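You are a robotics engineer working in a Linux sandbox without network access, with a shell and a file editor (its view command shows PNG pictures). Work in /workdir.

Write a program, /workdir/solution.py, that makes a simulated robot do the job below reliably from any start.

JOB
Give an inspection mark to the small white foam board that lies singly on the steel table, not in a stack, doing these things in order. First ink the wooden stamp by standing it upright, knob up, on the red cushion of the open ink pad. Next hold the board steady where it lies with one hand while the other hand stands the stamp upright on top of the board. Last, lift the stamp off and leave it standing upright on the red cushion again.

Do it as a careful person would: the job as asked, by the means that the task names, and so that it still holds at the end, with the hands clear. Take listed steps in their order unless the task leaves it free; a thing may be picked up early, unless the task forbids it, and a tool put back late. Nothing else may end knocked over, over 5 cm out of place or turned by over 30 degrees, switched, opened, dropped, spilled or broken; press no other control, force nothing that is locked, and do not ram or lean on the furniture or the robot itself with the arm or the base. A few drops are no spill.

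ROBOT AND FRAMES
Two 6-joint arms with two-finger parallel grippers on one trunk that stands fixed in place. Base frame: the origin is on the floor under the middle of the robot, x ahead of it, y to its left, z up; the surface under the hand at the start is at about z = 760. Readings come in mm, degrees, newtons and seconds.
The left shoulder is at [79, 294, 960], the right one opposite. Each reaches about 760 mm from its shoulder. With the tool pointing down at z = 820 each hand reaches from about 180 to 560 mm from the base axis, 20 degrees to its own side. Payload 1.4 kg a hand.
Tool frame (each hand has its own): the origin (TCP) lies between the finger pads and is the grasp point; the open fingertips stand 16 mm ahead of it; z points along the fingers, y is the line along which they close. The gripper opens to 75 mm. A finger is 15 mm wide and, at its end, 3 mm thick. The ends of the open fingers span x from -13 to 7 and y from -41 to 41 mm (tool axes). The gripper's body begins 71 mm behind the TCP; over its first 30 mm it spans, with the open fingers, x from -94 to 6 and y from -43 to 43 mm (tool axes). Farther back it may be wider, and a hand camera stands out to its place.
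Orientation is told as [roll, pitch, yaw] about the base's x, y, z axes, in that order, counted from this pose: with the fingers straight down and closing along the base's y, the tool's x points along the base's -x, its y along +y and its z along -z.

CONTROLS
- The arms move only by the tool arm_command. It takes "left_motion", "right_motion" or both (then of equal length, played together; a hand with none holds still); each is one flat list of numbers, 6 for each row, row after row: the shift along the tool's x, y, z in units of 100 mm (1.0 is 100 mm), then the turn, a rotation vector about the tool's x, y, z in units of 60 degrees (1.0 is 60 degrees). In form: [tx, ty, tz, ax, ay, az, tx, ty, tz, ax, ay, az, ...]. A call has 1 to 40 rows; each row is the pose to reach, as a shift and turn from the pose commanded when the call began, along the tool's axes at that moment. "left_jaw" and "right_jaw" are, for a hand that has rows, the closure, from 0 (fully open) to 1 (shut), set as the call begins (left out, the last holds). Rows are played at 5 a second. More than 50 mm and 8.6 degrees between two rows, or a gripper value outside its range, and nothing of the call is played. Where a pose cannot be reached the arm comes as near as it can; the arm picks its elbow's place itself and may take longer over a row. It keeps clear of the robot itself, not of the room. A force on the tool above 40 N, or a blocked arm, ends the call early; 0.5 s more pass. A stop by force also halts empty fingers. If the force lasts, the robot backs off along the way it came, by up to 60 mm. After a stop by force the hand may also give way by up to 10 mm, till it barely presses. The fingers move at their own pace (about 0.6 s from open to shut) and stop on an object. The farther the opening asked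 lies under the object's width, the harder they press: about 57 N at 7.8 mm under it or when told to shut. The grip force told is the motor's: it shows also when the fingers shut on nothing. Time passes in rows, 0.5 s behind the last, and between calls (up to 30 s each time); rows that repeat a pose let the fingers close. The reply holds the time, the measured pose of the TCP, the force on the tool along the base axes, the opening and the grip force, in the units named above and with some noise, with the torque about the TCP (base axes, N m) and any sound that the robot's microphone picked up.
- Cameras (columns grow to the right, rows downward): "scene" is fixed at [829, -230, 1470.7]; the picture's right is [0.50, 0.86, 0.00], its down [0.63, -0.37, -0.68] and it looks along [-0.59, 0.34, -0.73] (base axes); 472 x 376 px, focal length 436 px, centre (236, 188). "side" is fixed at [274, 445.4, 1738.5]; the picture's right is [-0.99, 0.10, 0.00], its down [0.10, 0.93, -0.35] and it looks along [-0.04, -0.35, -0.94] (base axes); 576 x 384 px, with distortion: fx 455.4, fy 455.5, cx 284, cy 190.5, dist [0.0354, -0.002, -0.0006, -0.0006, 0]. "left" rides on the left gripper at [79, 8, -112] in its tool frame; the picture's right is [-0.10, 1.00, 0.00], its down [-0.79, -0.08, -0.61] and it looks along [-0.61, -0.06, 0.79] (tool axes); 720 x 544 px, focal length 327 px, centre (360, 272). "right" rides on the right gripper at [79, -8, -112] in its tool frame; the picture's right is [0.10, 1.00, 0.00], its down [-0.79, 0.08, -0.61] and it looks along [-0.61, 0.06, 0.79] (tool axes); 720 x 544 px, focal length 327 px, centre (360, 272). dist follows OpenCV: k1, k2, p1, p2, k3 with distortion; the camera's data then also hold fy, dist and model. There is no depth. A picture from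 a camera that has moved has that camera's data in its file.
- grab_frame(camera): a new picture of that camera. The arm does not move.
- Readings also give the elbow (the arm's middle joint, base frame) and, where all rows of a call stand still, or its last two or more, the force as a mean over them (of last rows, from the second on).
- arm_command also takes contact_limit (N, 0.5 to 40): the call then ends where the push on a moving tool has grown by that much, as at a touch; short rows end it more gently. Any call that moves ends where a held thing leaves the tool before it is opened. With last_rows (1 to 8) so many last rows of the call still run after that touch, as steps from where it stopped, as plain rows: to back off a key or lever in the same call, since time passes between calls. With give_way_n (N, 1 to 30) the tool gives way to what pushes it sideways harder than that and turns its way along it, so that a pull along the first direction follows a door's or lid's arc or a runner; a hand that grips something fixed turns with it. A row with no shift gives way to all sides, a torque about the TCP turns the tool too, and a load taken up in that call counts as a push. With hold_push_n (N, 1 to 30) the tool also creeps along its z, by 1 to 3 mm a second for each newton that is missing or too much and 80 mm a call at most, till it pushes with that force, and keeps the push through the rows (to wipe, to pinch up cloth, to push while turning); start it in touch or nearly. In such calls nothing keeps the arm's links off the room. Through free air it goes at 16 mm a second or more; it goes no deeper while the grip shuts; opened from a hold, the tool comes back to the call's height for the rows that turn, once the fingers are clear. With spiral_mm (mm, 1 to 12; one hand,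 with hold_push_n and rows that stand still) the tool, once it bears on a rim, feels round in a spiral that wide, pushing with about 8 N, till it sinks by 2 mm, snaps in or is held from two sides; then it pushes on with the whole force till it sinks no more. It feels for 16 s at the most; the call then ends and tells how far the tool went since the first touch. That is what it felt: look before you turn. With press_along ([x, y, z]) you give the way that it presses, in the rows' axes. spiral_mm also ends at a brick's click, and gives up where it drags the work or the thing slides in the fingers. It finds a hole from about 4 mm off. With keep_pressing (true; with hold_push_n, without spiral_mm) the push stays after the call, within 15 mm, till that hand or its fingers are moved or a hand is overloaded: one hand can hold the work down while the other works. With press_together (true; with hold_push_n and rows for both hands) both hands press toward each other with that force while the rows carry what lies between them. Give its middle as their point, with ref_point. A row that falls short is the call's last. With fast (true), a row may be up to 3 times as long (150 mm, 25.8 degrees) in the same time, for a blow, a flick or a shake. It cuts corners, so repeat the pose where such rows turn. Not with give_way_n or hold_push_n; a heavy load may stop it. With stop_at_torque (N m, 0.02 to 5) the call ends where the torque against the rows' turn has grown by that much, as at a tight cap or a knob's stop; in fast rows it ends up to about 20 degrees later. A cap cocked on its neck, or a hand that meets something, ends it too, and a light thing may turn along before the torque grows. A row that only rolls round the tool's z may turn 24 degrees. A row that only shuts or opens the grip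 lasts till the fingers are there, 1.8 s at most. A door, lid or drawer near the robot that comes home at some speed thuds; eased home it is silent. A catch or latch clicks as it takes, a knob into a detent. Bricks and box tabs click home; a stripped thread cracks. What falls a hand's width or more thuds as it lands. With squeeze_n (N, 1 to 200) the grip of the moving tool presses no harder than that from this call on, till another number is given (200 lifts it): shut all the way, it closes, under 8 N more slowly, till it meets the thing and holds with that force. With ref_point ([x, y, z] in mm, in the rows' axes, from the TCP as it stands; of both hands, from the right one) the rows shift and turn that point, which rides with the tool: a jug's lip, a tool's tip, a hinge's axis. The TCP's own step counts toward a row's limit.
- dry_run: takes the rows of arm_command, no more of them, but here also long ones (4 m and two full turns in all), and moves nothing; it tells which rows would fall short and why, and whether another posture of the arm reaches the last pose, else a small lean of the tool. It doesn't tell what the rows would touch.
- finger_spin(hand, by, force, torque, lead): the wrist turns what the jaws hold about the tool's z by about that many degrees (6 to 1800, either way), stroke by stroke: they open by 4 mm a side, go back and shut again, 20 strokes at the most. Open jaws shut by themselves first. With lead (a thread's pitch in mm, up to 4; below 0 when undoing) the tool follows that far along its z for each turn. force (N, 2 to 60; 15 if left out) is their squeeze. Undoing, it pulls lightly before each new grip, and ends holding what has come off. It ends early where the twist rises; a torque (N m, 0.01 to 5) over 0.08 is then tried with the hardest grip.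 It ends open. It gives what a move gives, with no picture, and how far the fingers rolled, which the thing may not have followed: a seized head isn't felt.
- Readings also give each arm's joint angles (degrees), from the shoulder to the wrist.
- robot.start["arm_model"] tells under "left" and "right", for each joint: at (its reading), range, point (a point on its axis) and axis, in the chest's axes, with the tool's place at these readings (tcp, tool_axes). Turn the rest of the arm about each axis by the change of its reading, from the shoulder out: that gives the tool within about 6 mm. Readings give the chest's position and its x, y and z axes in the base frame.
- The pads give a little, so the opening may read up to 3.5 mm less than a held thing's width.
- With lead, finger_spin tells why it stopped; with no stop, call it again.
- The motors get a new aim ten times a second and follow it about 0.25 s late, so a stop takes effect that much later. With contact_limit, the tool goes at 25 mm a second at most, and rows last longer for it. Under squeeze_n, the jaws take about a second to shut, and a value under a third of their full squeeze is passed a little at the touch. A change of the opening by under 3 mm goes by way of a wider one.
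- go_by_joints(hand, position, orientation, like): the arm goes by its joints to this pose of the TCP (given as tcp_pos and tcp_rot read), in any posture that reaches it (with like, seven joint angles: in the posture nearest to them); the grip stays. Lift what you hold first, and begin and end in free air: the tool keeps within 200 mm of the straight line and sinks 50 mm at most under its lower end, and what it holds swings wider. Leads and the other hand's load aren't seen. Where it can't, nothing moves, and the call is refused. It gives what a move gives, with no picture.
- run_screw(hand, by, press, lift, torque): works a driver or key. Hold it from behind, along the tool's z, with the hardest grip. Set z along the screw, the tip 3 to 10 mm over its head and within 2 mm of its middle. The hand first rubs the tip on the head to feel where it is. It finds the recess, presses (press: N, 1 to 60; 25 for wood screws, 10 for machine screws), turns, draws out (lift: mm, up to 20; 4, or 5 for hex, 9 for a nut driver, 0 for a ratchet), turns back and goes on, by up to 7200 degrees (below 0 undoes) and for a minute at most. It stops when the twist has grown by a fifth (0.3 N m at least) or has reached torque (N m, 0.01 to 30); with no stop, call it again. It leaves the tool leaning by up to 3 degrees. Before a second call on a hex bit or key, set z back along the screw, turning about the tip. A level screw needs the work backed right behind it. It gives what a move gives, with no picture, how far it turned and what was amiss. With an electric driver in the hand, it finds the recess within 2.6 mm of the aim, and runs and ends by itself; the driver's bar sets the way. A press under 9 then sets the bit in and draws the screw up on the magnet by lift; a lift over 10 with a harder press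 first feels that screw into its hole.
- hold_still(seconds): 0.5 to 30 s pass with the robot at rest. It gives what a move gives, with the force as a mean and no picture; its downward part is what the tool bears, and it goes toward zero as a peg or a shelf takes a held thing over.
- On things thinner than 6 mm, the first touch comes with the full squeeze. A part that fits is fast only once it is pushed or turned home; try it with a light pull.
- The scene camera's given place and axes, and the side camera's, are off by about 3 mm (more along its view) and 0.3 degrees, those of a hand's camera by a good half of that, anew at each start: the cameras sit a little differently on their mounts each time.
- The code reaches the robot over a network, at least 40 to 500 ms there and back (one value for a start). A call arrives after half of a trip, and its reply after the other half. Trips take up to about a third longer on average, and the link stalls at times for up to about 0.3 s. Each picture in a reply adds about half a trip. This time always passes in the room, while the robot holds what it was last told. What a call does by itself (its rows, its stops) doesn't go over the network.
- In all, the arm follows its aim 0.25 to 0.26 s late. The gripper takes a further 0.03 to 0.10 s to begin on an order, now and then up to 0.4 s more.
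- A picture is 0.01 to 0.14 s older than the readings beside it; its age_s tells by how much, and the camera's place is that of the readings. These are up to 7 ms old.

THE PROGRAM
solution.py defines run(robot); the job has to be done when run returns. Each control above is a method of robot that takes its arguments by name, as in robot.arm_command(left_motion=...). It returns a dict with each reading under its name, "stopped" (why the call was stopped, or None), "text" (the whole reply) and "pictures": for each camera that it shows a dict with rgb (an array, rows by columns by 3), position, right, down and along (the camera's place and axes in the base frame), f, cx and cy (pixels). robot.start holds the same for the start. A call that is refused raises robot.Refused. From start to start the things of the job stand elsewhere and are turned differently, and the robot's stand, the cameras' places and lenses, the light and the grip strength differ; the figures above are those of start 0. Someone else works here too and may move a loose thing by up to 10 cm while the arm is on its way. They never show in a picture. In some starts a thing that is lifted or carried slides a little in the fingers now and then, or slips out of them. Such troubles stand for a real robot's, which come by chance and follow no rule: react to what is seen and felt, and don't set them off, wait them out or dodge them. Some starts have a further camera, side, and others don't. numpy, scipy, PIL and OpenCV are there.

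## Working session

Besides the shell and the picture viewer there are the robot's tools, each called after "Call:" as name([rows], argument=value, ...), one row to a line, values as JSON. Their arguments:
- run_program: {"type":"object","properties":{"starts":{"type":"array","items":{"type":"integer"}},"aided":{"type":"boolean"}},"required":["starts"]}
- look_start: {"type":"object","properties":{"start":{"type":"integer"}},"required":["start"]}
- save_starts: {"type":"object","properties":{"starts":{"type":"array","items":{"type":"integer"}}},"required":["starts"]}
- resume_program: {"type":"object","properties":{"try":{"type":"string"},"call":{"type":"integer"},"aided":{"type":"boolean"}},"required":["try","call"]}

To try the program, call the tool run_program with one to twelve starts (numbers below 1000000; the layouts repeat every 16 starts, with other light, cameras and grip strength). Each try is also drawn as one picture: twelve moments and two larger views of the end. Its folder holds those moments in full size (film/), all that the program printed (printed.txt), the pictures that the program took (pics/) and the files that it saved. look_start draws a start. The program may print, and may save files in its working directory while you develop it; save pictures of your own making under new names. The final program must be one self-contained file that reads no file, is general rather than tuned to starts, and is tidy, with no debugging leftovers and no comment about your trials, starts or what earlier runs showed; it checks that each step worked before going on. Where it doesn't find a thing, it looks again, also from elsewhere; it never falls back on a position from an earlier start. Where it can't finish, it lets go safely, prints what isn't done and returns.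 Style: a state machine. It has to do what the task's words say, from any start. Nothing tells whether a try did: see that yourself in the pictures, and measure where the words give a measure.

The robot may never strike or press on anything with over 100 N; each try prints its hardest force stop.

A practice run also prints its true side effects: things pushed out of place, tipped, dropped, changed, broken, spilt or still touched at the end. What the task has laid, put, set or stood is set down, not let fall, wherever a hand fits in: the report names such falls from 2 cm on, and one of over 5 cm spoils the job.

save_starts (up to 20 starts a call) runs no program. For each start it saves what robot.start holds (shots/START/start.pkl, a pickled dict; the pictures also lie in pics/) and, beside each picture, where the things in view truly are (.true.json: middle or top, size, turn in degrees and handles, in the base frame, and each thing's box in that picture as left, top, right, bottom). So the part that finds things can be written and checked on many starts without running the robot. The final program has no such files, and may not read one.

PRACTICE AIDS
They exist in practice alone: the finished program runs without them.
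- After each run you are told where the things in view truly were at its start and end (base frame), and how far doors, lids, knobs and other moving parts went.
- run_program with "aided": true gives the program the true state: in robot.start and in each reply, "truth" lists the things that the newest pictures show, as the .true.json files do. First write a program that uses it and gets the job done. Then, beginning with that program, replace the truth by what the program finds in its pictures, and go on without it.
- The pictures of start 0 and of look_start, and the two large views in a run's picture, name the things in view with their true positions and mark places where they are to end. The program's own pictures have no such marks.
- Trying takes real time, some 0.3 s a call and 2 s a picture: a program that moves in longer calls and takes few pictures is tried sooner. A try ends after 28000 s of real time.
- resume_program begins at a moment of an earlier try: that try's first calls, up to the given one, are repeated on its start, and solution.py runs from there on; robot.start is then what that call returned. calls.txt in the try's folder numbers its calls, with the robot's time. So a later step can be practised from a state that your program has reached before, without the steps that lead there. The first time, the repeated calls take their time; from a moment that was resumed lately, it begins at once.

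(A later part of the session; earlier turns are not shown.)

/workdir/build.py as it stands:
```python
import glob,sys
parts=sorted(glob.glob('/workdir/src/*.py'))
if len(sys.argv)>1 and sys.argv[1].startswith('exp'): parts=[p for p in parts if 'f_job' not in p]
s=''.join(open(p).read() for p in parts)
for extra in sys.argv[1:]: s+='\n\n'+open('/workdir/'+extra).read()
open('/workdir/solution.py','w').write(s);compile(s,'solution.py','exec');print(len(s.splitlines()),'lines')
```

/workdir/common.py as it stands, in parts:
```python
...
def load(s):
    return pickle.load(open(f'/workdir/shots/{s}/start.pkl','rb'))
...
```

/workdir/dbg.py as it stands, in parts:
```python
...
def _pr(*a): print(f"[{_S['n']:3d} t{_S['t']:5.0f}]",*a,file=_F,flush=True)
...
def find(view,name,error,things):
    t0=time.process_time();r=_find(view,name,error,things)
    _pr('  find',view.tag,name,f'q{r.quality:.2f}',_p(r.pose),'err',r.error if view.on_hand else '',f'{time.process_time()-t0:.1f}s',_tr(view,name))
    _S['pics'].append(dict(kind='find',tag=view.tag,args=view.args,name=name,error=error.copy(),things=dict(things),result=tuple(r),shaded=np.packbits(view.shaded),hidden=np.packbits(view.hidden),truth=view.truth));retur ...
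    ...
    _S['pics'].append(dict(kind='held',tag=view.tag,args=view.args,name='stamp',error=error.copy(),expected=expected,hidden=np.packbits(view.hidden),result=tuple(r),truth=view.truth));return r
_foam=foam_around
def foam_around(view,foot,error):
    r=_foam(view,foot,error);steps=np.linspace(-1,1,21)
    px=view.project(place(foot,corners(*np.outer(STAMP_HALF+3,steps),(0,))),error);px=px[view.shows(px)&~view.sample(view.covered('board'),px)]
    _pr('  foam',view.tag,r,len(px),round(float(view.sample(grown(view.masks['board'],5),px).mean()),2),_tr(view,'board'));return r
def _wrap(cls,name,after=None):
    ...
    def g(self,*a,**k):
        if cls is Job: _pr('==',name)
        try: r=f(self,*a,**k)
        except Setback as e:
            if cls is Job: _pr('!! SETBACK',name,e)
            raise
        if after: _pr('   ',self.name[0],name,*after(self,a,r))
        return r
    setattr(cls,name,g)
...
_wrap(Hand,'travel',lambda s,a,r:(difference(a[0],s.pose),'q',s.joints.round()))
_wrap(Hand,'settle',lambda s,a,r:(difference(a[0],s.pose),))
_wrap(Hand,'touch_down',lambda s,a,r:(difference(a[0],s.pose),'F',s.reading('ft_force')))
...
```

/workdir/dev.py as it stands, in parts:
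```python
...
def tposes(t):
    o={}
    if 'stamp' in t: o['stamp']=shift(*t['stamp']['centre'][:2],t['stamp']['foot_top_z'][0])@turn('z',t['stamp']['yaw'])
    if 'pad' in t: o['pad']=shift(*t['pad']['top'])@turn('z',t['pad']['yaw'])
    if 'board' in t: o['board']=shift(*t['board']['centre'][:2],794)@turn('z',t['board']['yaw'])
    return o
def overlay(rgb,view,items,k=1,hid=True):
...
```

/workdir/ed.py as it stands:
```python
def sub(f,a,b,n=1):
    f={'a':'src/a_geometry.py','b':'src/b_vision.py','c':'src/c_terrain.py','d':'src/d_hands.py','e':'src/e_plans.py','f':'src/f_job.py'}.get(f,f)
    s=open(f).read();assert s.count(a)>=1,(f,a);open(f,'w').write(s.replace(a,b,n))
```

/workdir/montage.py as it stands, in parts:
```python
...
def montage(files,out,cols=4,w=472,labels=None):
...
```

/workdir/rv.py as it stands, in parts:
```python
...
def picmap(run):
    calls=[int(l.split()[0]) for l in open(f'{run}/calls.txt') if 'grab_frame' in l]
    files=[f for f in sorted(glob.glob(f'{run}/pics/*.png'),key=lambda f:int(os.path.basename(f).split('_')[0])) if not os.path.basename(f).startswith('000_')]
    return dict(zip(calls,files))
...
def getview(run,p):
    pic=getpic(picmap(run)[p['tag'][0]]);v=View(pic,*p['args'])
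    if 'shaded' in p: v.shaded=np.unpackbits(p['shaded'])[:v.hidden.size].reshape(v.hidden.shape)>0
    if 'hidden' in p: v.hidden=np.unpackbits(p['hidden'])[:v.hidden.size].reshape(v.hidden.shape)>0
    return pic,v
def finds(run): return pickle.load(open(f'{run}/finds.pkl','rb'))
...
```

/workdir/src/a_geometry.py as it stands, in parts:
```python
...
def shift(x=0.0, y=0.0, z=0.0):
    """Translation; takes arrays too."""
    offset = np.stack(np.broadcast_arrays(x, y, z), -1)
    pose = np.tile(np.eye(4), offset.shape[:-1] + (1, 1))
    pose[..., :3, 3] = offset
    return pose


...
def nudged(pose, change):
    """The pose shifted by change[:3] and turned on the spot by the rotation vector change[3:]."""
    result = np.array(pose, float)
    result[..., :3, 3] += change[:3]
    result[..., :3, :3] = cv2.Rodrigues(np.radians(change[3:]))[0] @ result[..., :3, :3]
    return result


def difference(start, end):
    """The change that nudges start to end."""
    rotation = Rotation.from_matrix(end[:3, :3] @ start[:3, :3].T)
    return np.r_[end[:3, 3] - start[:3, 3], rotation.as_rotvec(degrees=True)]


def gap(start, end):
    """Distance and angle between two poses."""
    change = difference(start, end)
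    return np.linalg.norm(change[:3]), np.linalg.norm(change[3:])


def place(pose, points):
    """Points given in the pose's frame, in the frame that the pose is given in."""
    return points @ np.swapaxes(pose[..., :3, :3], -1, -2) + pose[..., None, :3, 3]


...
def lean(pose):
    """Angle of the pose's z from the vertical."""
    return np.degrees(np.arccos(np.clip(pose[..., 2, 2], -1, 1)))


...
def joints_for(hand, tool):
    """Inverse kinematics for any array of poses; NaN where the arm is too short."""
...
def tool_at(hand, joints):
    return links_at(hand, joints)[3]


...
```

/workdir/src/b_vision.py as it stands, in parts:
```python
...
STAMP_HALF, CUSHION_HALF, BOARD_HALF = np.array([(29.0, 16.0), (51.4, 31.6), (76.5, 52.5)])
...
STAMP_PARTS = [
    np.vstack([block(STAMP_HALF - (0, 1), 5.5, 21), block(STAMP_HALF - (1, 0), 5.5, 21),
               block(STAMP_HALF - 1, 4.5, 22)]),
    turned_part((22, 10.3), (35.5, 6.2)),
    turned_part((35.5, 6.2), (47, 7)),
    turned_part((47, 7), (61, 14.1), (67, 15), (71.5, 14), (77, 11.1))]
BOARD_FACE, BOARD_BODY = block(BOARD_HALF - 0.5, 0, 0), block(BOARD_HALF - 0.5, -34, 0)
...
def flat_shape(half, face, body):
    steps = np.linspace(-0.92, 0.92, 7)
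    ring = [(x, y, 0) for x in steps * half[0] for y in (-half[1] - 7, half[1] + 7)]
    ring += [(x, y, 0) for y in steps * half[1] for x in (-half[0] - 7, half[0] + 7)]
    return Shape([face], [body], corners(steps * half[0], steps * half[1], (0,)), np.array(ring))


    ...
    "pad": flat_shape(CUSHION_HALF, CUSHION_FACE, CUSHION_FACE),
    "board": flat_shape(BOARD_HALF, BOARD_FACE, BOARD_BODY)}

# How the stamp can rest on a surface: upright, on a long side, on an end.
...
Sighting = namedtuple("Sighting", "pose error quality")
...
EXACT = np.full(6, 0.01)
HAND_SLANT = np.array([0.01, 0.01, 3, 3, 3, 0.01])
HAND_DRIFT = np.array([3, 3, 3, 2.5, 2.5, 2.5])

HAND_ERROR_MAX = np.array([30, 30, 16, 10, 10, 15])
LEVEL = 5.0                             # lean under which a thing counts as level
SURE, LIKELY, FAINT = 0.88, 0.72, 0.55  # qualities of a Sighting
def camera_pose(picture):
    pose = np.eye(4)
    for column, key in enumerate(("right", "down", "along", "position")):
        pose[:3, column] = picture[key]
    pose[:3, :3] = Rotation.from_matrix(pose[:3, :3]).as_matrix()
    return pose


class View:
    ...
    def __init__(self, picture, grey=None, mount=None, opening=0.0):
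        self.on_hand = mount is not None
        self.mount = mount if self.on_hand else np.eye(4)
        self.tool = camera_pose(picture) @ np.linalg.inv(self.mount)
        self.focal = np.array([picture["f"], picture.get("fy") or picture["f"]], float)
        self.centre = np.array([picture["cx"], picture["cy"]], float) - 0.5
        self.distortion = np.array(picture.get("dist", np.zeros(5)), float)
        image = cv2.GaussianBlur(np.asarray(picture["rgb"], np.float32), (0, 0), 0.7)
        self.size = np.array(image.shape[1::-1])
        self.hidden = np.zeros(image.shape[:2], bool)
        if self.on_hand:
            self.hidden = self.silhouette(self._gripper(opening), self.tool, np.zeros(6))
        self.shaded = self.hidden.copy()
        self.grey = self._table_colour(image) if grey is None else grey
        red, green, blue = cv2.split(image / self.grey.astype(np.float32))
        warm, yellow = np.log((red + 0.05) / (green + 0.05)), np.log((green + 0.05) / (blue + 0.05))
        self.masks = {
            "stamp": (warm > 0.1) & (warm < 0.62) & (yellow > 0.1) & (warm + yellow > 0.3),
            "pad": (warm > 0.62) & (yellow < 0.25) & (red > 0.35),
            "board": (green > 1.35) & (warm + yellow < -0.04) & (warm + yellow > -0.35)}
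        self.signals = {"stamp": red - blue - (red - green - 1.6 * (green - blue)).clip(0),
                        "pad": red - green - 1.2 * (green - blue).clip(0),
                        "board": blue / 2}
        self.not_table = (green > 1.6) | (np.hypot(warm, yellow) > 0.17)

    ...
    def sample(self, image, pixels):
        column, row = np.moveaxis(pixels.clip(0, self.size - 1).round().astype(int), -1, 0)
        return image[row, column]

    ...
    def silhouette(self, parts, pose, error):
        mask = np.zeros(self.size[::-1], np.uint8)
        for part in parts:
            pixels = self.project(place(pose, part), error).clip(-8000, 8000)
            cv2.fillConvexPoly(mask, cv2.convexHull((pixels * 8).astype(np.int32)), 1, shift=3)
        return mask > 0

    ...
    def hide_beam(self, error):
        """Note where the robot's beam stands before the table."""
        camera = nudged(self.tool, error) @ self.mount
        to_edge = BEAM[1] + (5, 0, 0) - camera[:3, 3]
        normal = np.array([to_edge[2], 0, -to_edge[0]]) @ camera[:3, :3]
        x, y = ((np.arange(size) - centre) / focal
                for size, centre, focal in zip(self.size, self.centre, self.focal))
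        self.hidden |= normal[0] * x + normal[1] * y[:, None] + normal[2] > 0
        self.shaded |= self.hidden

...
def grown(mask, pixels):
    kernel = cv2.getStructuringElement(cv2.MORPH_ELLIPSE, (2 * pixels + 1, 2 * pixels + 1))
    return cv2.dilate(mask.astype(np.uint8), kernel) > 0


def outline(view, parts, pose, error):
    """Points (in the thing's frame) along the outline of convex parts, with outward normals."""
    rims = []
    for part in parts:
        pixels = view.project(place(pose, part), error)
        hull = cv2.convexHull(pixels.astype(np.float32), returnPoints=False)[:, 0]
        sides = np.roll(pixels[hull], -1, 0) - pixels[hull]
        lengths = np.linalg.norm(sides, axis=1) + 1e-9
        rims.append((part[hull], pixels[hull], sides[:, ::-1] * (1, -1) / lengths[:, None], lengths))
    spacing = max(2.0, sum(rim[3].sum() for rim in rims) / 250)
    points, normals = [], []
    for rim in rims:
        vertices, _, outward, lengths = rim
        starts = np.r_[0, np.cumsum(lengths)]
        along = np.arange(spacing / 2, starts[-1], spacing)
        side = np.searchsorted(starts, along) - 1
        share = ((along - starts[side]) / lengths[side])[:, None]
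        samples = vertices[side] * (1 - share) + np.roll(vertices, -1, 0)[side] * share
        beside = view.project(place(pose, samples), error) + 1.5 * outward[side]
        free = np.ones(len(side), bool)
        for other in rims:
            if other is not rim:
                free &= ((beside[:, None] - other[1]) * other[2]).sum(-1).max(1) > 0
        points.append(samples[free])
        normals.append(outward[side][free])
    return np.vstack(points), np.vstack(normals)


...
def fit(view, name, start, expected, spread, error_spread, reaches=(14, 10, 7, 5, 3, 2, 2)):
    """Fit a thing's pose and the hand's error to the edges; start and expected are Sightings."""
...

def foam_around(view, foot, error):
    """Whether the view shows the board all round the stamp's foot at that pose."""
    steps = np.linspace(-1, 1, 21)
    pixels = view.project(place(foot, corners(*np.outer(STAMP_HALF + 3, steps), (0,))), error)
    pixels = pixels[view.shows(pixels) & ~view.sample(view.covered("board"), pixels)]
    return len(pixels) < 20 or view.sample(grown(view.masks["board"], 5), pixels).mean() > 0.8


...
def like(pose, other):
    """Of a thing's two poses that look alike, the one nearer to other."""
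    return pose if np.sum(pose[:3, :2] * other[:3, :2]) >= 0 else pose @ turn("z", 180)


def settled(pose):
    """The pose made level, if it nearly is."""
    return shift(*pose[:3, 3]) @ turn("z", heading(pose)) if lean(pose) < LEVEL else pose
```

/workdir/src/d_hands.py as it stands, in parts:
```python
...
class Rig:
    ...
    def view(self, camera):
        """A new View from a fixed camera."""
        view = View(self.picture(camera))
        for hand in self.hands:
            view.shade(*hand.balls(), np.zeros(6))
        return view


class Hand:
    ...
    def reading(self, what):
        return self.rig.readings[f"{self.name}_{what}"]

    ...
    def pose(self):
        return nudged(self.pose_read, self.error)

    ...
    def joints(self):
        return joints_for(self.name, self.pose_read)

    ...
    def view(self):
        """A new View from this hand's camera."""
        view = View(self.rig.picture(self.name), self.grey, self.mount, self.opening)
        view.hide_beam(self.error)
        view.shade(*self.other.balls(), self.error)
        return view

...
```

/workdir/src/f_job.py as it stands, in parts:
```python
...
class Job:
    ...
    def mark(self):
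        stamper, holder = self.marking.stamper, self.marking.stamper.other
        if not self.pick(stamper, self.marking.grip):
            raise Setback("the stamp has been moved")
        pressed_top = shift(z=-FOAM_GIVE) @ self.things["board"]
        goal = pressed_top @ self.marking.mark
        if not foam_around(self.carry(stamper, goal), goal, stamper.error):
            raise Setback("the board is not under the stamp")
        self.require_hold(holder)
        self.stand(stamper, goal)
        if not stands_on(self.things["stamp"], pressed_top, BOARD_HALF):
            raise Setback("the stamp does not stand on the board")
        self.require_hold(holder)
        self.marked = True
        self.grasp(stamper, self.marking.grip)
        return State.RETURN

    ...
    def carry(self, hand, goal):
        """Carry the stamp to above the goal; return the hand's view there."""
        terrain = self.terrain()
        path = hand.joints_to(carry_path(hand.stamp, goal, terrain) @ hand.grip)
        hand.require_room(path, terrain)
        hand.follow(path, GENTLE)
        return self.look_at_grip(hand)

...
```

```bash
cd /workdir && python - <<'E'
from ed import sub
sub('b','''        self.hidden |= normal[0] * x + normal[1] * y[:, None] + normal[2] > 0
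''','''        behind, falling = (a * x + b * y[:, None] + c > 0 for a, b, c in (normal, -camera[2, :3]))
        self.hidden |= behind & falling
''')
sub('b','''    "board": flat_shape(BOARD_HALF, BOARD_FACE, BOARD_BODY)}
''','''    "board": flat_shape(BOARD_HALF, BOARD_FACE, BOARD_BODY),
    # Pressed, the board's top is no brighter than its sides, so only its far edges are clear.
    "pressed board": flat_shape(BOARD_HALF, BOARD_BODY, BOARD_BODY)}
''')
sub('b','''        self.masks = {
''','''        foam = (green > 1.35) & (warm + yellow < -0.04) & (warm + yellow > -0.35)
        self.masks = {
''')
sub('b','''            "board": (green > 1.35) & (warm + yellow < -0.04) & (warm + yellow > -0.35)}
''','''            "board": bright_part(foam, blue) if self.on_hand else foam,
            "pressed board": ~grown(~grown(foam, 2), 2)}
''')
sub('b','''                        "board": blue / 2}
''','''                        "board": blue / 2, "pressed board": blue / 2}
''')
sub('b','''def outline(view''','''def bright_part(mask, brightness):
    """Of each patch in the mask, the part that is nearly as bright as its brightest."""
    count, labels = cv2.connectedComponents(mask.astype(np.uint8))
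    levels = np.zeros(count, np.float32)
    np.maximum.at(levels, labels[mask], cv2.blur(brightness * mask, (15, 15))[mask])
    return mask & (brightness > 0.72 * levels[labels])


def outline(view''')
sub('b','''        free = np.ones(len(side), bool)
''','''        free = samples[:, 2] > -1
''')
sub('b','''    """Points (in the thing's frame) along the outline of convex parts, with outward normals."""''','''    """Points along the outline of convex parts, from z = 0 up in their frame, and its normals."""''')
sub('b','''def foam_around(view, foot, error):''','''def error_by_pressed_board(view, top, error):
    """The hand's error as the pressed board shows it, or else as it was."""
    start = Sighting(top, error, 0.0)
    sighting = fit(view, "pressed board", start, start, EXACT, HAND_STRAY, (40, 28, 20, 14, 9, 6, 4))
    plausible = (np.abs(sighting.error - error) < 4 * HAND_STRAY).all()
    return sighting.error if plausible and sighting.quality > FAINT else error


def foam_around(view, foot, error):''')
sub('b','''view.sample(grown(view.masks["board"], 5), pixels)''','''view.sample(view.masks["pressed board"], pixels)''')
sub('b','''HAND_DRIFT = np.array([3, 3, 3, 2.5, 2.5, 2.5])
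''','''HAND_DRIFT = np.array([3, 3, 3, 2.5, 2.5, 2.5])
HAND_STRAY = np.array([7, 7, 4, 1, 1, 1])
''')
sub('dbg.py',"grown(view.masks['board'],5)","view.masks['pressed board']")
E
cat > t_pressed.py <<'E'
from rv import *
import re,sys
ims=[];labs=[]
for run in sorted(sum([glob.glob(f'runs/{a}*') for a in sys.argv[1:]],[])):
    P=finds(run);calls=[int(m) for m in re.findall(r"foam \((\d+)",open(run+'/dbg.txt').read())]
    for c in calls:
        i=[i for i,p in enumerate(P) if p['tag'][0]==c][0];p=P[i]
        pb=[q for q in P[:i] if q['name']=='board'][-1];top=shift(z=-11)@settled(pb['result'][0])
        q=dict(p);q.pop('hidden',None);pic,v=getview(run,q);v.hide_beam(p['error']);S=p['result'][0];e=p['error']
        v.shaded|=v.silhouette(STAMP_PARTS,S,e)
        st=Sighting(top,e,0);r=fit(v,'pressed board',st,st,EXACT,HAND_STRAY,(40,28,20,14,9,6,4))
        t=p['truth']
        out=[]
        for err in (e,r.error):
            S2=nudged(v.tool,err)@np.linalg.inv(nudged(v.tool,e))@S
            mid=place(S2,np.array([[0,0,38.5]]))[0]
            out.append(np.r_[(mid[:2]-top[:2,3])-(np.array(t['stamp']['centre'][:2])-t['board']['centre'][:2]),mid[2]-t['stamp']['centre'][2],lean(S2)] if 'stamp' in t and 'board' in t else None)
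        print(run[-8:],c,'q%.2f'%r.quality,'de',r.error-e,'miss before',out[0],'after',out[1],'tilt',t.get('stamp',{}).get('tilt'))
        ims.append(overlay(pic['rgb'],v,[('pressed board',r)])[:330]);labs.append(run[-7:])
montage(ims[:20],'view/m.png',4,480,labs)
E
python t_pressed.py 012 013
python - <<'E'
from rv import *
for run in sorted(glob.glob('runs/01[23]*')):
    for p in finds(run):
        if p['kind']=='find' and p['name']=='board' and p['args'][1] is not None:
            q=dict(p);q.pop('hidden',None);pic,v=getview(run,q);r=find(v,'board',p['error'],p['things']);T,e,qq=p['result']
            if abs(r.quality-qq)>0.03 or np.abs(r.error-e).max()>1: print(run[-8:],p['tag'][0],'%.2f->%.2f'%(qq,r.quality),e,r.error,(r.pose-T)[:2,3])
E
```

```text
2_start0 71 q0.82 de [-8.6  7.5 -5.3 -0.4 -0.7  1.0] miss before [12.6 -4.4  0.4  0.5] after [ 4.2  3.0 -4.8  0.3] tilt 2
2_start1 47 q0.70 de [-0.7 -0.5 -2.9 -0.3 -0.6 -1.9] miss before [ 2.1 -2.7  1.7  0.1] after [ 1.5 -3.1 -1.3  0.6] tilt 1
2_start2 47 q0.86 de [-2.9  0.8 -4.9  0.2  0.4  0.0] miss before [ 4.1 -1.3  1.9  0.1] after [ 1.1 -0.5 -2.9  0.4] tilt 1
2_start3 57 q0.67 de [-7.6  2.3 -3.8 -1.0  0.4  0.5] miss before [ 5.7 -4.6 -0.2  1.4] after [-2.1 -2.7 -4.0  2.5] tilt 1
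2_start4 47 q0.68 de [-11.3   4.9  -2.7   0.6   3.8   2.8] miss before [10.7 -3.4  0.5  0.4] after [-2.0  1.5 -2.0  4.1] tilt 4
2_start5 49 q0.54 de [-2.0  7.1 -4.3  0.1 -0.1 -0.2] miss before [-0.8 -3.3  3.8  0.9] after [-2.7  3.8 -0.5  0.9] tilt 0
_start10 47 q0.71 de [-1.4 -2.7 -1.9  0.7  0.5 -0.7] miss before [ 2.5  4.9  0.1  1.6] after [ 1.0  2.5 -1.9  1.4] tilt 1
_start11 66 q0.73 de [ 1.3 16.8 -6.5  0.7 -0.8 -1.1] miss before [  0.5 -19.5   1.2   0.8] after [ 2.1 -2.5 -5.3  1.6] tilt 2
_start12 50 q0.86 de [ 3.5  8.9 -4.8  0.1 -0.4 -0.3] miss before [  0.5 -11.5   2.3   0.8] after [ 4.2 -2.5 -2.5  1.0] tilt 2
_start13 48 q0.80 de [ 1.6  3.3 -1.4 -0.5  0.1  0.1] miss before [ 1.0 -1.0  1.5  0.2] after [ 2.5  2.1  0.0  0.6] tilt 1
_start14 48 q0.20 de [ 7.0  7.2 -5.6  3.8 -1.0  1.8] miss before [ -8.5 -13.0   3.7   1.3] after [-1.2 -4.4 -1.7  2.8] tilt 3
_start14 116 q0.85 de [ 4.4 12.0 -3.9  1.9 -0.5  1.4] miss before [-4.3 -9.3  0.7  1.4] after [ 0.1  3.5 -3.0  1.2] tilt 3
_start15 48 q0.72 de [ 0.6 10.3 -7.9  2.0  0.4 -0.1] miss before [ -0.1 -15.0   2.8   0.7] after [ 0.3 -4.0 -4.9  1.9] tilt 2
_start16 57 q0.75 de [ 4.4  5.6 -3.0  1.9  0.6  2.4] miss before [  0.5 -10.2   1.1   0.5] after [ 4.6 -4.0 -1.8  1.6] tilt 2
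3_start7 56 q0.72 de [ 3.6  9.3 -3.2  1.2 -1.1 -0.5] miss before [-6.6 -4.3  5.1  0.1] after [-2.7  5.4  1.9  1.7] tilt 2
3_start8 49 q0.70 de [ 0.2  6.1 -2.6  0.2 -0.1  0.0] miss before [-0.0 -3.5  2.6  1.0] after [ 0.2  2.6  0.0  0.9] tilt 1
3_start9 49 q0.73 de [-2.5  1.8 -0.7 -0.7  0.2  0.1] miss before [ 4.8 -2.3  2.1  0.5] after [ 2.3 -0.7  1.4  1.2] tilt 2
2_start0 49 0.75->0.85 [ 1.9 -2.3 -4.1 -4.4  6.2 -2.9] [ 1.9 -2.3 -2.0 -2.3  1.4 -2.9] [ 13.8   8.1]
2_start3 28 0.82->0.97 [ 0.0 -3.4 -3.1  0.3  4.4 -1.4] [ 0.0 -3.5 -3.1  0.3  4.4 -1.4] [-0.0  0.0]
2_start3 31 0.75->0.92 [ 0.0 -3.4 -4.2  0.2  4.7 -1.4] [ 0.0 -3.4 -4.1  0.2  4.7 -1.4] [-0.1  0.2]
2_start4 30 0.68->0.95 [-2.3 -0.1 -0.7 -1.8 -1.5 -0.4] [-2.3 -0.1 -0.7 -1.8 -1.5 -0.4] [ 0.0 -0.0]
_start11 29 0.79->0.97 [ 2.1  2.2 -5.9 -4.1  4.6  0.7] [ 0.3 -4.4  0.3 -0.3  2.3  1.7] [  3.3  11.7]
_start11 32 0.80->0.94 [ 3.8  1.6 -3.7 -4.6  7.9  2.4] [ 0.2 -4.4 -1.2 -0.1  2.6  2.2] [  6.4  10.7]
_start11 46 0.98->0.91 [ 6.0 -3.4 -8.7 -3.8  3.4 -1.1] [ 3.8  1.6 -8.7 -3.5  3.5  2.4] [-2.7 12.5]
_start11 49 0.84->0.78 [ 5.4 -3.6 -8.3 -3.7  3.5 -0.8] [ 5.4 -3.6 -8.3 -3.7  3.5 -0.8] [-0.0 -0.0]
_start13 27 0.87->0.98 [ 0.6 -0.3 -3.5 -1.4  1.3 -0.3] [ 0.6 -0.3 -3.4 -1.4  1.3 -0.3] [ 0.0  0.0]
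_start13 30 0.86->0.94 [ 1.0 -0.6 -5.1 -1.5  1.3 -0.3] [ 1.0 -0.6 -5.1 -1.5  1.3 -0.3] [-0.0  0.0]
_start15 30 0.92->0.97 [ 3.0 -0.9 -3.7 -0.7 -1.4  1.7] [ 0.7  0.5  0.9 -2.7 -3.2  2.1] [ 3.9 -2.5]
_start15 33 0.82->0.96 [ 2.7  0.3 -4.1  0.0 -1.3  1.9] [ 0.7  1.2  0.3 -2.3 -3.3  2.2] [ 3.7 -1.6]
3_start7 29 0.93->0.96 [ 2.2  0.8 -4.1  3.1  1.4 -1.7] [-0.3  1.0  1.0  2.1 -0.9 -1.2] [ 4.6 -0.4]
3_start9 34 0.78->0.94 [-1.2 -0.2  1.9 -0.7 -3.6  2.2] [-1.1 -0.2  1.9 -0.7 -3.5  2.3] [-0.1 -0.0]
```

View /workdir/view/m.png

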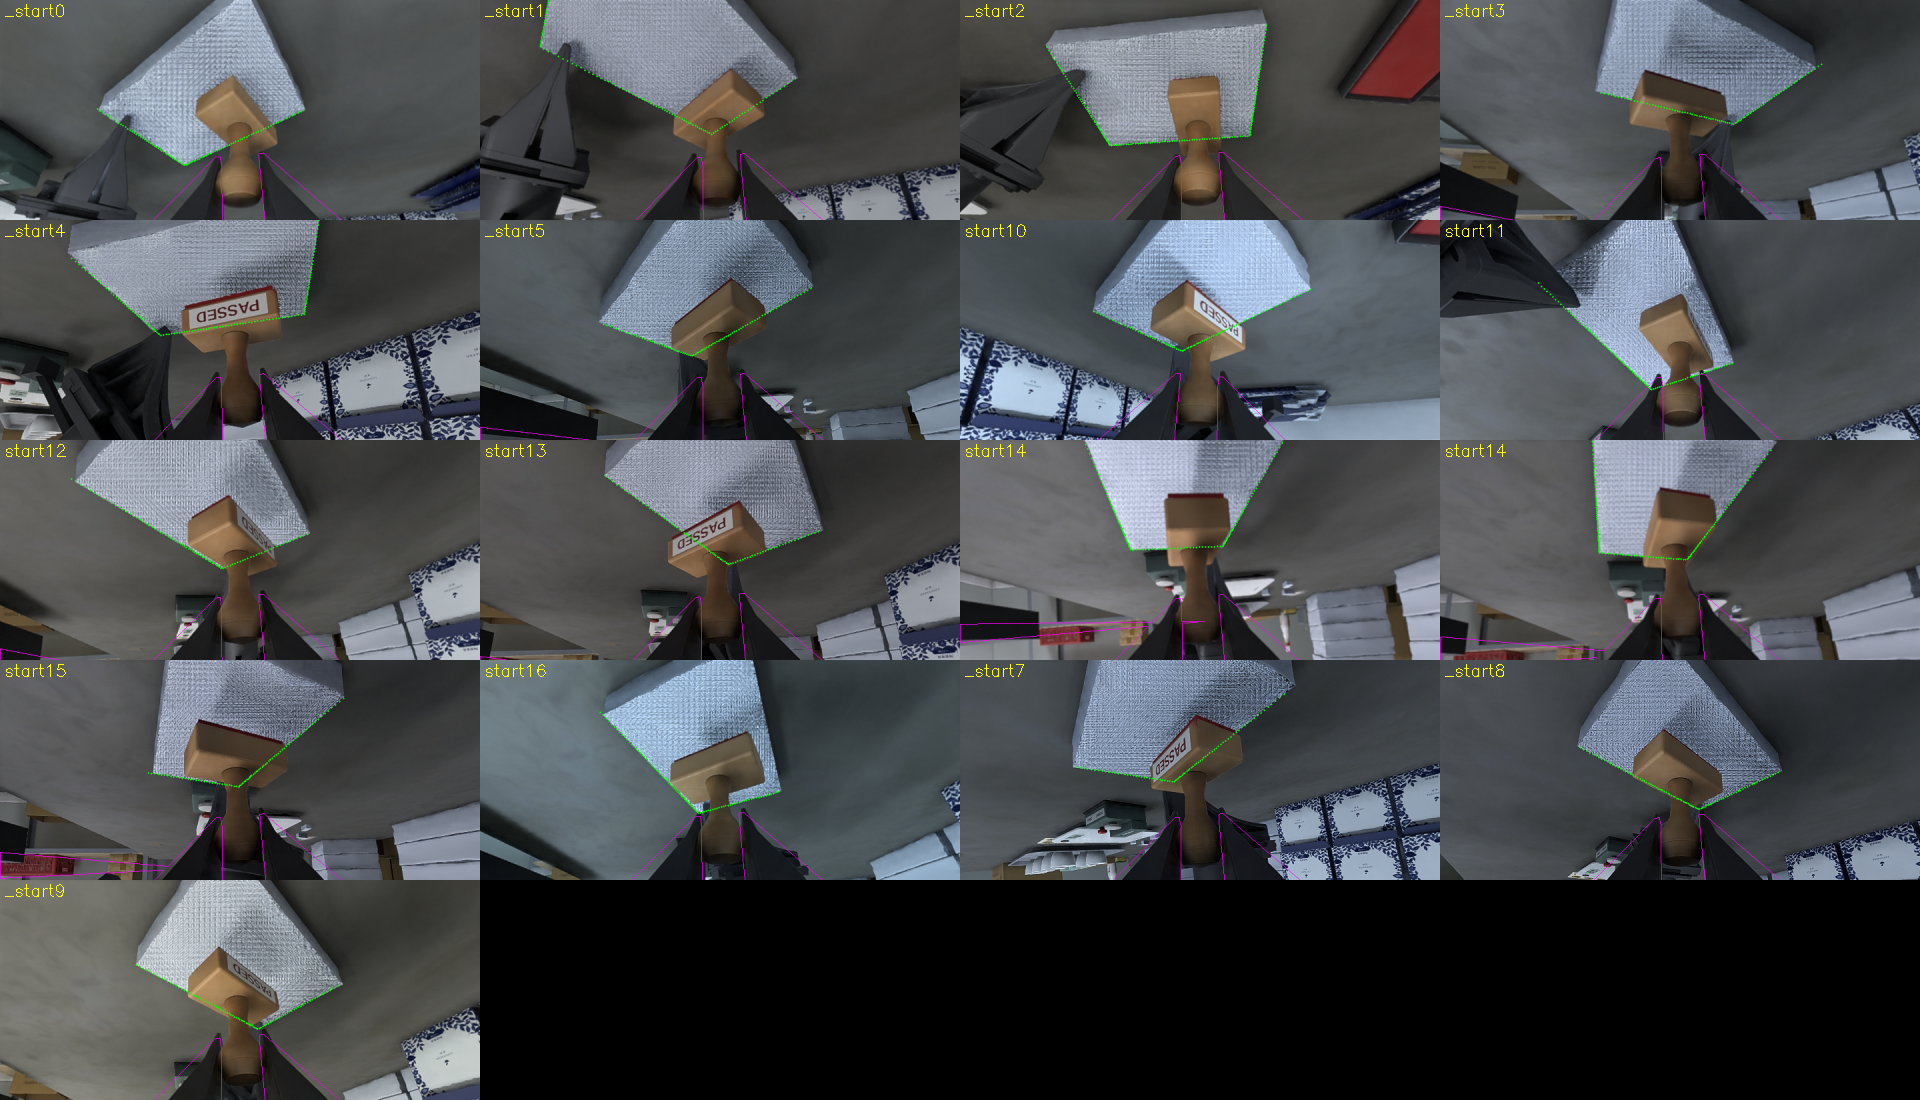

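```bash
cd /workdir && python - <<'E'
from rv import *
ims=[]
for run,cs in (('runs/013_start11',[46,49]),('runs/013_start15',[30])):
  for p in finds(run):
    if p['tag'][0] in cs:
        q=dict(p);q.pop('hidden',None);pic,v=getview(run,q);r=find(v,'board',p['error'],p['things'])
        im=pic['rgb'].copy();m=v.masks['board'];im[m]=(im[m]*0.7+np.array([70,0,0])).astype(np.uint8)
        print(p['things']['board'][:2,3],p['error'],r.pose[:2,3],r.error)
        ims.append(overlay(im,v,[('board',r)]))
montage(ims,'view/m.png',3,600)
E
```

```text
[ 423.7   10.7] [ 3.8  1.6 -3.7 -4.6  7.9  2.4] [ 417.1   32.0] [ 3.8  1.6 -8.7 -3.5  3.5  2.4]
[ 419.7   19.5] [ 6.0 -3.4 -8.7 -3.8  3.4 -1.1] [ 420.8   19.8] [ 5.4 -3.6 -8.3 -3.7  3.5 -0.8]
[ 499.3 -133.1] [ 0.0  0.0  0.0  0.0  0.0  0.0] [ 498.0 -134.0] [ 0.7  0.5  0.9 -2.7 -3.2  2.1]
```

View /workdir/view/m.png

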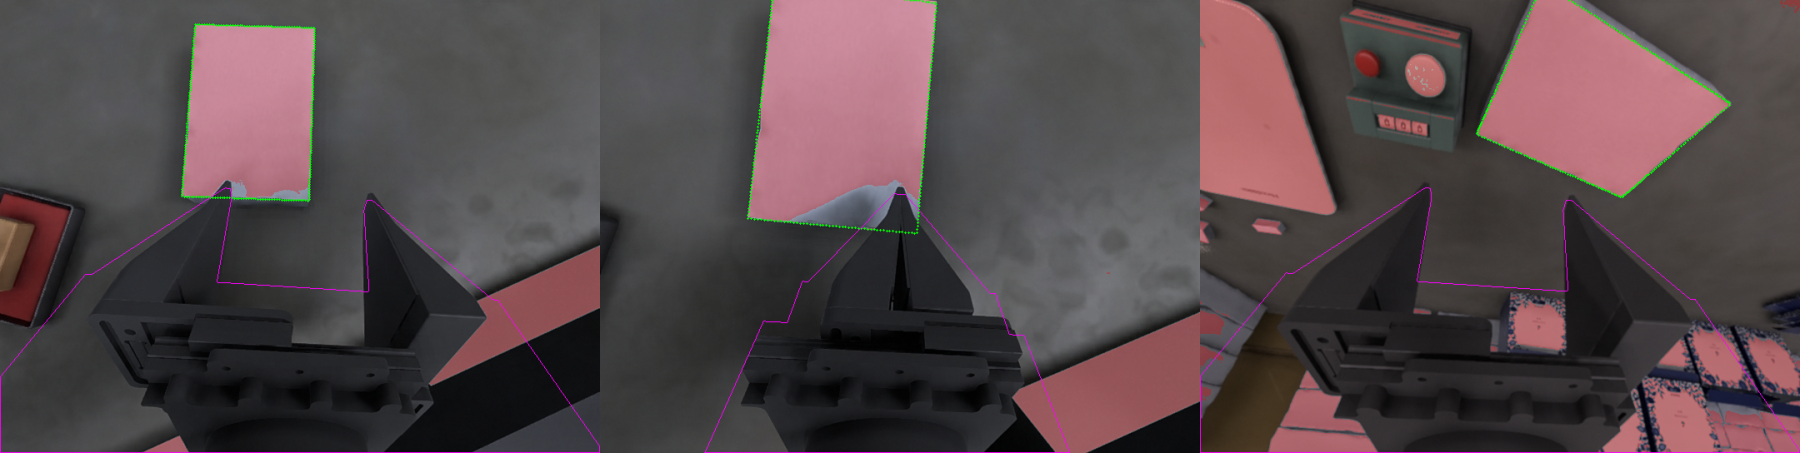

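```bash
cd /workdir && cat > t_err.py <<'E'
from rv import *
rows=[];data={}
for run in sorted(glob.glob('runs/01[23]*')):
    for p in finds(run):
        if p['kind']=='find' and p['args'][1] is not None and p['result'][2]>0.78 and p['name'] in p['truth']:
            T,e,q=p['result'];name=p['name'];t=tposes(p['truth'])[name]
            if p['truth'][name].get('tilt') or lean(T)>2: continue
            pic=json.load(open(picmap(run)[p['tag'][0]][:-4]+'.json'));pic=pic.get('camera',pic) if isinstance(pic.get('camera'),dict) else pic
            tool=camera_pose(pic)@np.linalg.inv(p['args'][1]);t=like(t,T)
            true=t@np.linalg.inv(settled(T))@nudged(tool,e)
            data.setdefault((run,p['tag'][1]),[]).append((p['tag'][0],name,tool,true,e))
res={k:[] for k in('zero','stale','joint','joint.7','stale.6')}
for (run,h),L in data.items():
    for a,b in zip(L,L[1:]):
        qa,qb=joints_for(h,a[2]),joints_for(h,b[2])
        if np.abs(qa-qb).max()<25: continue
        ea=difference(a[2],a[3]);dq=joints_for(h,a[3])-qa
        for k,pred in(('zero',b[2]),('stale',nudged(b[2],ea)),('stale.6',nudged(b[2],.6*ea)),('joint',tool_at(h,qb+dq)),('joint.7',tool_at(h,qb+.7*dq))): res[k].append(gap(pred,b[3]))
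for k,v in res.items(): v=np.array(v);print(k,len(v),'mm',np.percentile(v[:,0],[50,90,100]),'deg',np.percentile(v[:,1],[50,90,100]))
for k in list(data)[:6]+[('runs/013_start14','left'),('runs/013_start11','left')]:
    print(k)
    for c,n,tool,true,e in data[k]: q=joints_for(k[1],tool);print('  ',c,n,q.round(),'dq',joints_for(k[1],true)-q,'e',difference(tool,true))
E
python t_err.py
```

```text
zero 40 mm [  6.6  15.5  17.4] deg [ 3.2  6.0  6.8]
stale 40 mm [  6.0  14.6  26.4] deg [ 1.9  4.6  6.9]
joint 40 mm [  6.4  15.4  60.1] deg [ 1.9  3.6  9.0]
joint.7 40 mm [  5.9  12.8  48.4] deg [ 1.8  3.1  5.0]
stale.6 40 mm [  6.2  11.5  19.8] deg [ 2.1  4.5  5.7]
('runs/012_start0', 'left')
   29 stamp [-65.0  10.0 112.0  39.0   4.0 -22.0] dq [-1.0  0.0 -0.6  2.4  3.7 -2.1] e [ 0.4  6.7  1.3  2.6 -1.9  2.2]
   36 pad [ 10.0  -3.0 138.0  28.0   8.0 -27.0] dq [-2.6  1.2 -2.0  2.9  3.5 -3.1] e [ 0.5 -3.1  2.8  2.3  1.9  1.3]
   63 stamp [  8.0 -15.0 133.0  45.0  10.0 -38.0] dq [-0.7  0.2 -1.1  2.2  1.6 -1.7] e [-2.7  0.5  3.5  0.9  1.1  1.4]
   65 stamp [ 10.0  -1.0 142.0  22.0  11.0 -35.0] dq [-1.2 -0.7 -0.7  2.5  1.4 -1.9] e [-2.9 -2.6  4.1  0.7  0.9  1.0]
   90 pad [  9.0  -6.0 141.0  27.0  13.0 -36.0] dq [-1.6  2.2 -3.2  4.2  2.4 -2.6] e [ 0.9 -1.6  3.4  1.2  2.7  1.4]
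('runs/012_start0', 'right')
   46 board [ 21.0  43.0  63.0  74.0   0.0  30.0] dq [-0.3  2.5 -3.6  2.9 -1.9  2.9] e [ 4.2 -4.6 -2.3 -2.4  0.9 -3.2]
   53 board [ 16.0  51.0  60.0  76.0  28.0  59.0] dq [  0.0   7.4 -12.7   9.8  -2.0   3.1] e [ 8.2 -1.0 -3.6 -4.1  4.9 -2.3]
   56 board [ 20.0  55.0  68.0  64.0  30.0  64.0] dq [-0.4  3.3 -5.4  5.1 -2.1  2.9] e [ 5.5 -5.4 -5.0 -3.8  3.3 -2.7]
('runs/012_start1', 'left')
   9 stamp [-43.0  41.0  70.0  40.0  -9.0  16.0] dq [-0.2 -1.3  1.5 -1.2  0.6  1.2] e [ 0.8  0.8  4.9 -0.1 -1.7 -0.9]
   11 stamp [-44.0  55.0  65.0  34.0 -11.0  17.0] dq [-0.2 -1.8  2.9 -2.4  0.8  1.2] e [ 0.7  1.6  3.6 -0.2 -2.0 -0.8]
   16 pad [  3.0   6.0 131.0  19.0  17.0 -33.0] dq [ 0.5 -0.7 -1.2  2.2 -0.9  1.2] e [-0.5  0.8  6.5 -0.4  0.6 -0.9]
   39 stamp [ 13.0  -9.0 132.0  30.0 -15.0  27.0] dq [ 0.5 -1.3 -0.6  1.0  0.4  1.4] e [-0.2  4.9  7.7  1.2 -0.9 -0.5]
   41 stamp [ 10.0   8.0 136.0  10.0 -15.0  25.0] dq [ 0.6 -2.5  1.3 -0.3  0.1  1.6] e [-1.7  4.4  7.3  1.1 -1.8 -0.7]
   62 pad [ 11.0   8.0 130.0  18.0 -17.0  25.0] dq [ 1.0 -0.2 -1.3  1.4 -1.1  2.0] e [ 3.4  4.5  6.2 -0.1 -0.8 -1.2]
('runs/012_start1', 'right')
   27 board [ 17.0  68.0  37.0  76.0  40.0  89.0] dq [-0.1  2.4 -4.4  2.7  0.1 -3.4] e [-0.4 -1.0 -1.4  0.5 -1.3  2.5]
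   30 board [  23.0   64.0   54.0   56.0   40.0  100.0] dq [-0.3  1.6 -2.7  2.0  0.1 -3.7] e [ 0.2 -1.9 -2.2  0.5 -1.4  2.6]
('runs/012_start2', 'left')
   9 stamp [-48.0  37.0  76.0  39.0 -10.0  19.0] dq [ 0.7 -0.4 -0.1  1.3 -1.4  0.5] e [-1.2  4.8  2.3 -0.1  1.3 -0.4]
   11 stamp [-51.0  50.0  74.0  27.0  -9.0  17.0] dq [ 0.8 -1.2  2.0 -0.4 -1.6  0.3] e [-1.4  7.1  0.7 -0.5  1.2 -0.2]
   18 pad [-15.0  19.0 116.0  18.0  13.0 -27.0] dq [ 1.0 -0.8 -0.0  1.2 -2.8 -0.0] e [-3.2 -0.4  3.3 -2.3  1.0 -0.3]
   39 stamp [-14.0  17.0 100.0  42.0   5.0  -7.0] dq [ 1.1  0.1 -1.2  2.0 -2.4  0.2] e [-1.8  1.2  3.6 -1.9  1.4  0.1]
   41 stamp [-13.0  28.0 105.0  26.0   5.0  -7.0] dq [ 0.8 -1.3  1.2  0.1 -2.1 -0.1] e [-4.9  0.6  3.4 -1.9  0.4  0.1]
   67 pad [-12.0  26.0 102.0  31.0   2.0  -7.0] dq [ 0.8 -0.7  0.0  0.9 -2.0 -0.2] e [-2.5  0.3  4.0 -1.9  0.6  0.3]
('runs/012_start2', 'right')
   29 board [  9.0  60.0  53.0  77.0  39.0  75.0] dq [ 0.6  1.7 -3.0  1.8 -2.9  1.6] e [ 1.9 -0.2 -7.2 -3.3  0.9 -0.2]
   32 board [ 14.0  59.0  66.0  59.0  43.0  81.0] dq [ 0.4  1.4 -2.4  1.8 -2.8  1.2] e [ 2.0 -1.2 -8.7 -3.2  0.9 -0.3]
('runs/013_start14', 'left')
   40 stamp [ 24.0 -20.0 147.0  56.0 -51.0  95.0] dq [ 0.1  2.5 -1.4  1.2  0.6 -3.3] e [-2.3  0.9 -1.0 -1.2  4.7  2.1]
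   42 stamp [  1.0 -17.0 166.0   5.0 -47.0  62.0] dq [ 2.6  7.4 -1.7 -0.5 -0.9  0.7] e [ -0.1   6.9 -13.8  -0.8   4.7   1.8]
   73 stamp [-45.0  43.0  61.0  56.0  -5.0  24.0] dq [  1.3   6.2 -10.8  10.4   1.6   0.0] e [ 6.7 15.1 -4.0  5.2  3.1  1.7]
   75 stamp [-46.0  50.0  70.0  36.0  -9.0  23.0] dq [ 1.9  2.4 -4.4  7.0  0.8  0.2] e [ 6.0 21.5 -4.4  4.1  2.9  1.9]
   108 stamp [  7.0 -39.0 154.0  41.0 -43.0  59.0] dq [ 1.3  4.4 -1.4  1.6  0.6 -0.9] e [-2.9  4.8 -6.2 -0.4  5.1  2.1]
   110 stamp [ -8.0 -24.0 167.0   2.0 -33.0  43.0] dq [ 3.4  5.0 -1.7  1.5 -1.3  0.9] e [ -1.2   9.8 -10.0  -0.2   4.5   2.1]
('runs/013_start11', 'left')
   9 stamp [-46.0  46.0  65.0  35.0 -18.0  24.0] dq [ 0.8  1.6 -3.2  5.3  1.4  4.5] e [ 6.2 14.4 -5.2  4.2 -0.9 -2.1]
   11 stamp [-49.0  57.0  62.0  22.0 -17.0  17.0] dq [ 1.3  0.0  0.6  2.0  0.1  4.8] e [ 7.6 17.3 -7.8  2.8 -1.4 -2.3]
   17 pad [-19.0  13.0 121.0  34.0  33.0 -70.0] dq [-1.3  0.5 -1.0  2.5  0.5  2.0] e [-6.8 -3.1  0.8  1.9  2.7 -2.8]
   57 stamp [ -2.0   5.0 113.0  46.0 -18.0  52.0] dq [-0.7 -0.4 -0.8  2.0  2.6 -0.3] e [-3.6  3.7  4.3  2.5  0.7  0.2]
   59 stamp [ -5.0  18.0 120.0  29.0 -18.0  51.0] dq [ 0.4  0.4 -1.8  3.5  1.0  2.9] e [-1.3  6.4  3.3  1.6  1.1 -2.1]
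```

```bash
cd /workdir && python - <<'E'
from ed import sub
sub('b','''    plausible = (np.abs(sighting.error - error) < 4 * HAND_STRAY).all()
    return sighting.error if plausible and sighting.quality > FAINT else error
''','''    return sighting.error if (np.abs(sighting.error - error) < 5 * HAND_STRAY).all() else error
''')
sub('b','HAND_STRAY = np.array([7, 7, 4, 1, 1, 1])','HAND_STRAY = np.array([6, 6, 3, 1, 1, 1])')
sub('f','''        if not foam_around(self.carry(stamper, goal), goal, stamper.error):
''','''        view = self.carry(stamper, goal)
        stamper.error = error_by_pressed_board(view, pressed_top, stamper.error)
        if not foam_around(view, goal, stamper.error):
''')
s=open('dbg.py').read()
s=s.replace("            if cls is Job: _pr('!! SETBACK',name,e)\n","            if cls is Job: _pr('!! SETBACK',name,e)\n            elif after: _pr('    failed',self.name[0],name,*after(self,a,None),'q',self.joints.round(),'cmd',joints_for(self.name,self.commanded),'|',self.rig.readings['text'][:900].replace('\\n',' ; '))\n")
s=s.replace("_wrap(Hand,'settle'","_wrap(Hand,'glide',lambda s,a,r:(difference(a[0],s.pose),'lag',joints_for(s.name,s.commanded)-s.joints,'F',s.reading('ft_force')))\n_wrap(Hand,'settle'")
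s=s.replace("_foam=foam_around","_epb=error_by_pressed_board\ndef error_by_pressed_board(view,top,error):\n    r=_epb(view,top,error);_pr('  pressed',r-error);return r\n_foam=foam_around")
open('dbg.py','w').write(s)
E
python build.py dbg.py
```

```text
1515 lines
```

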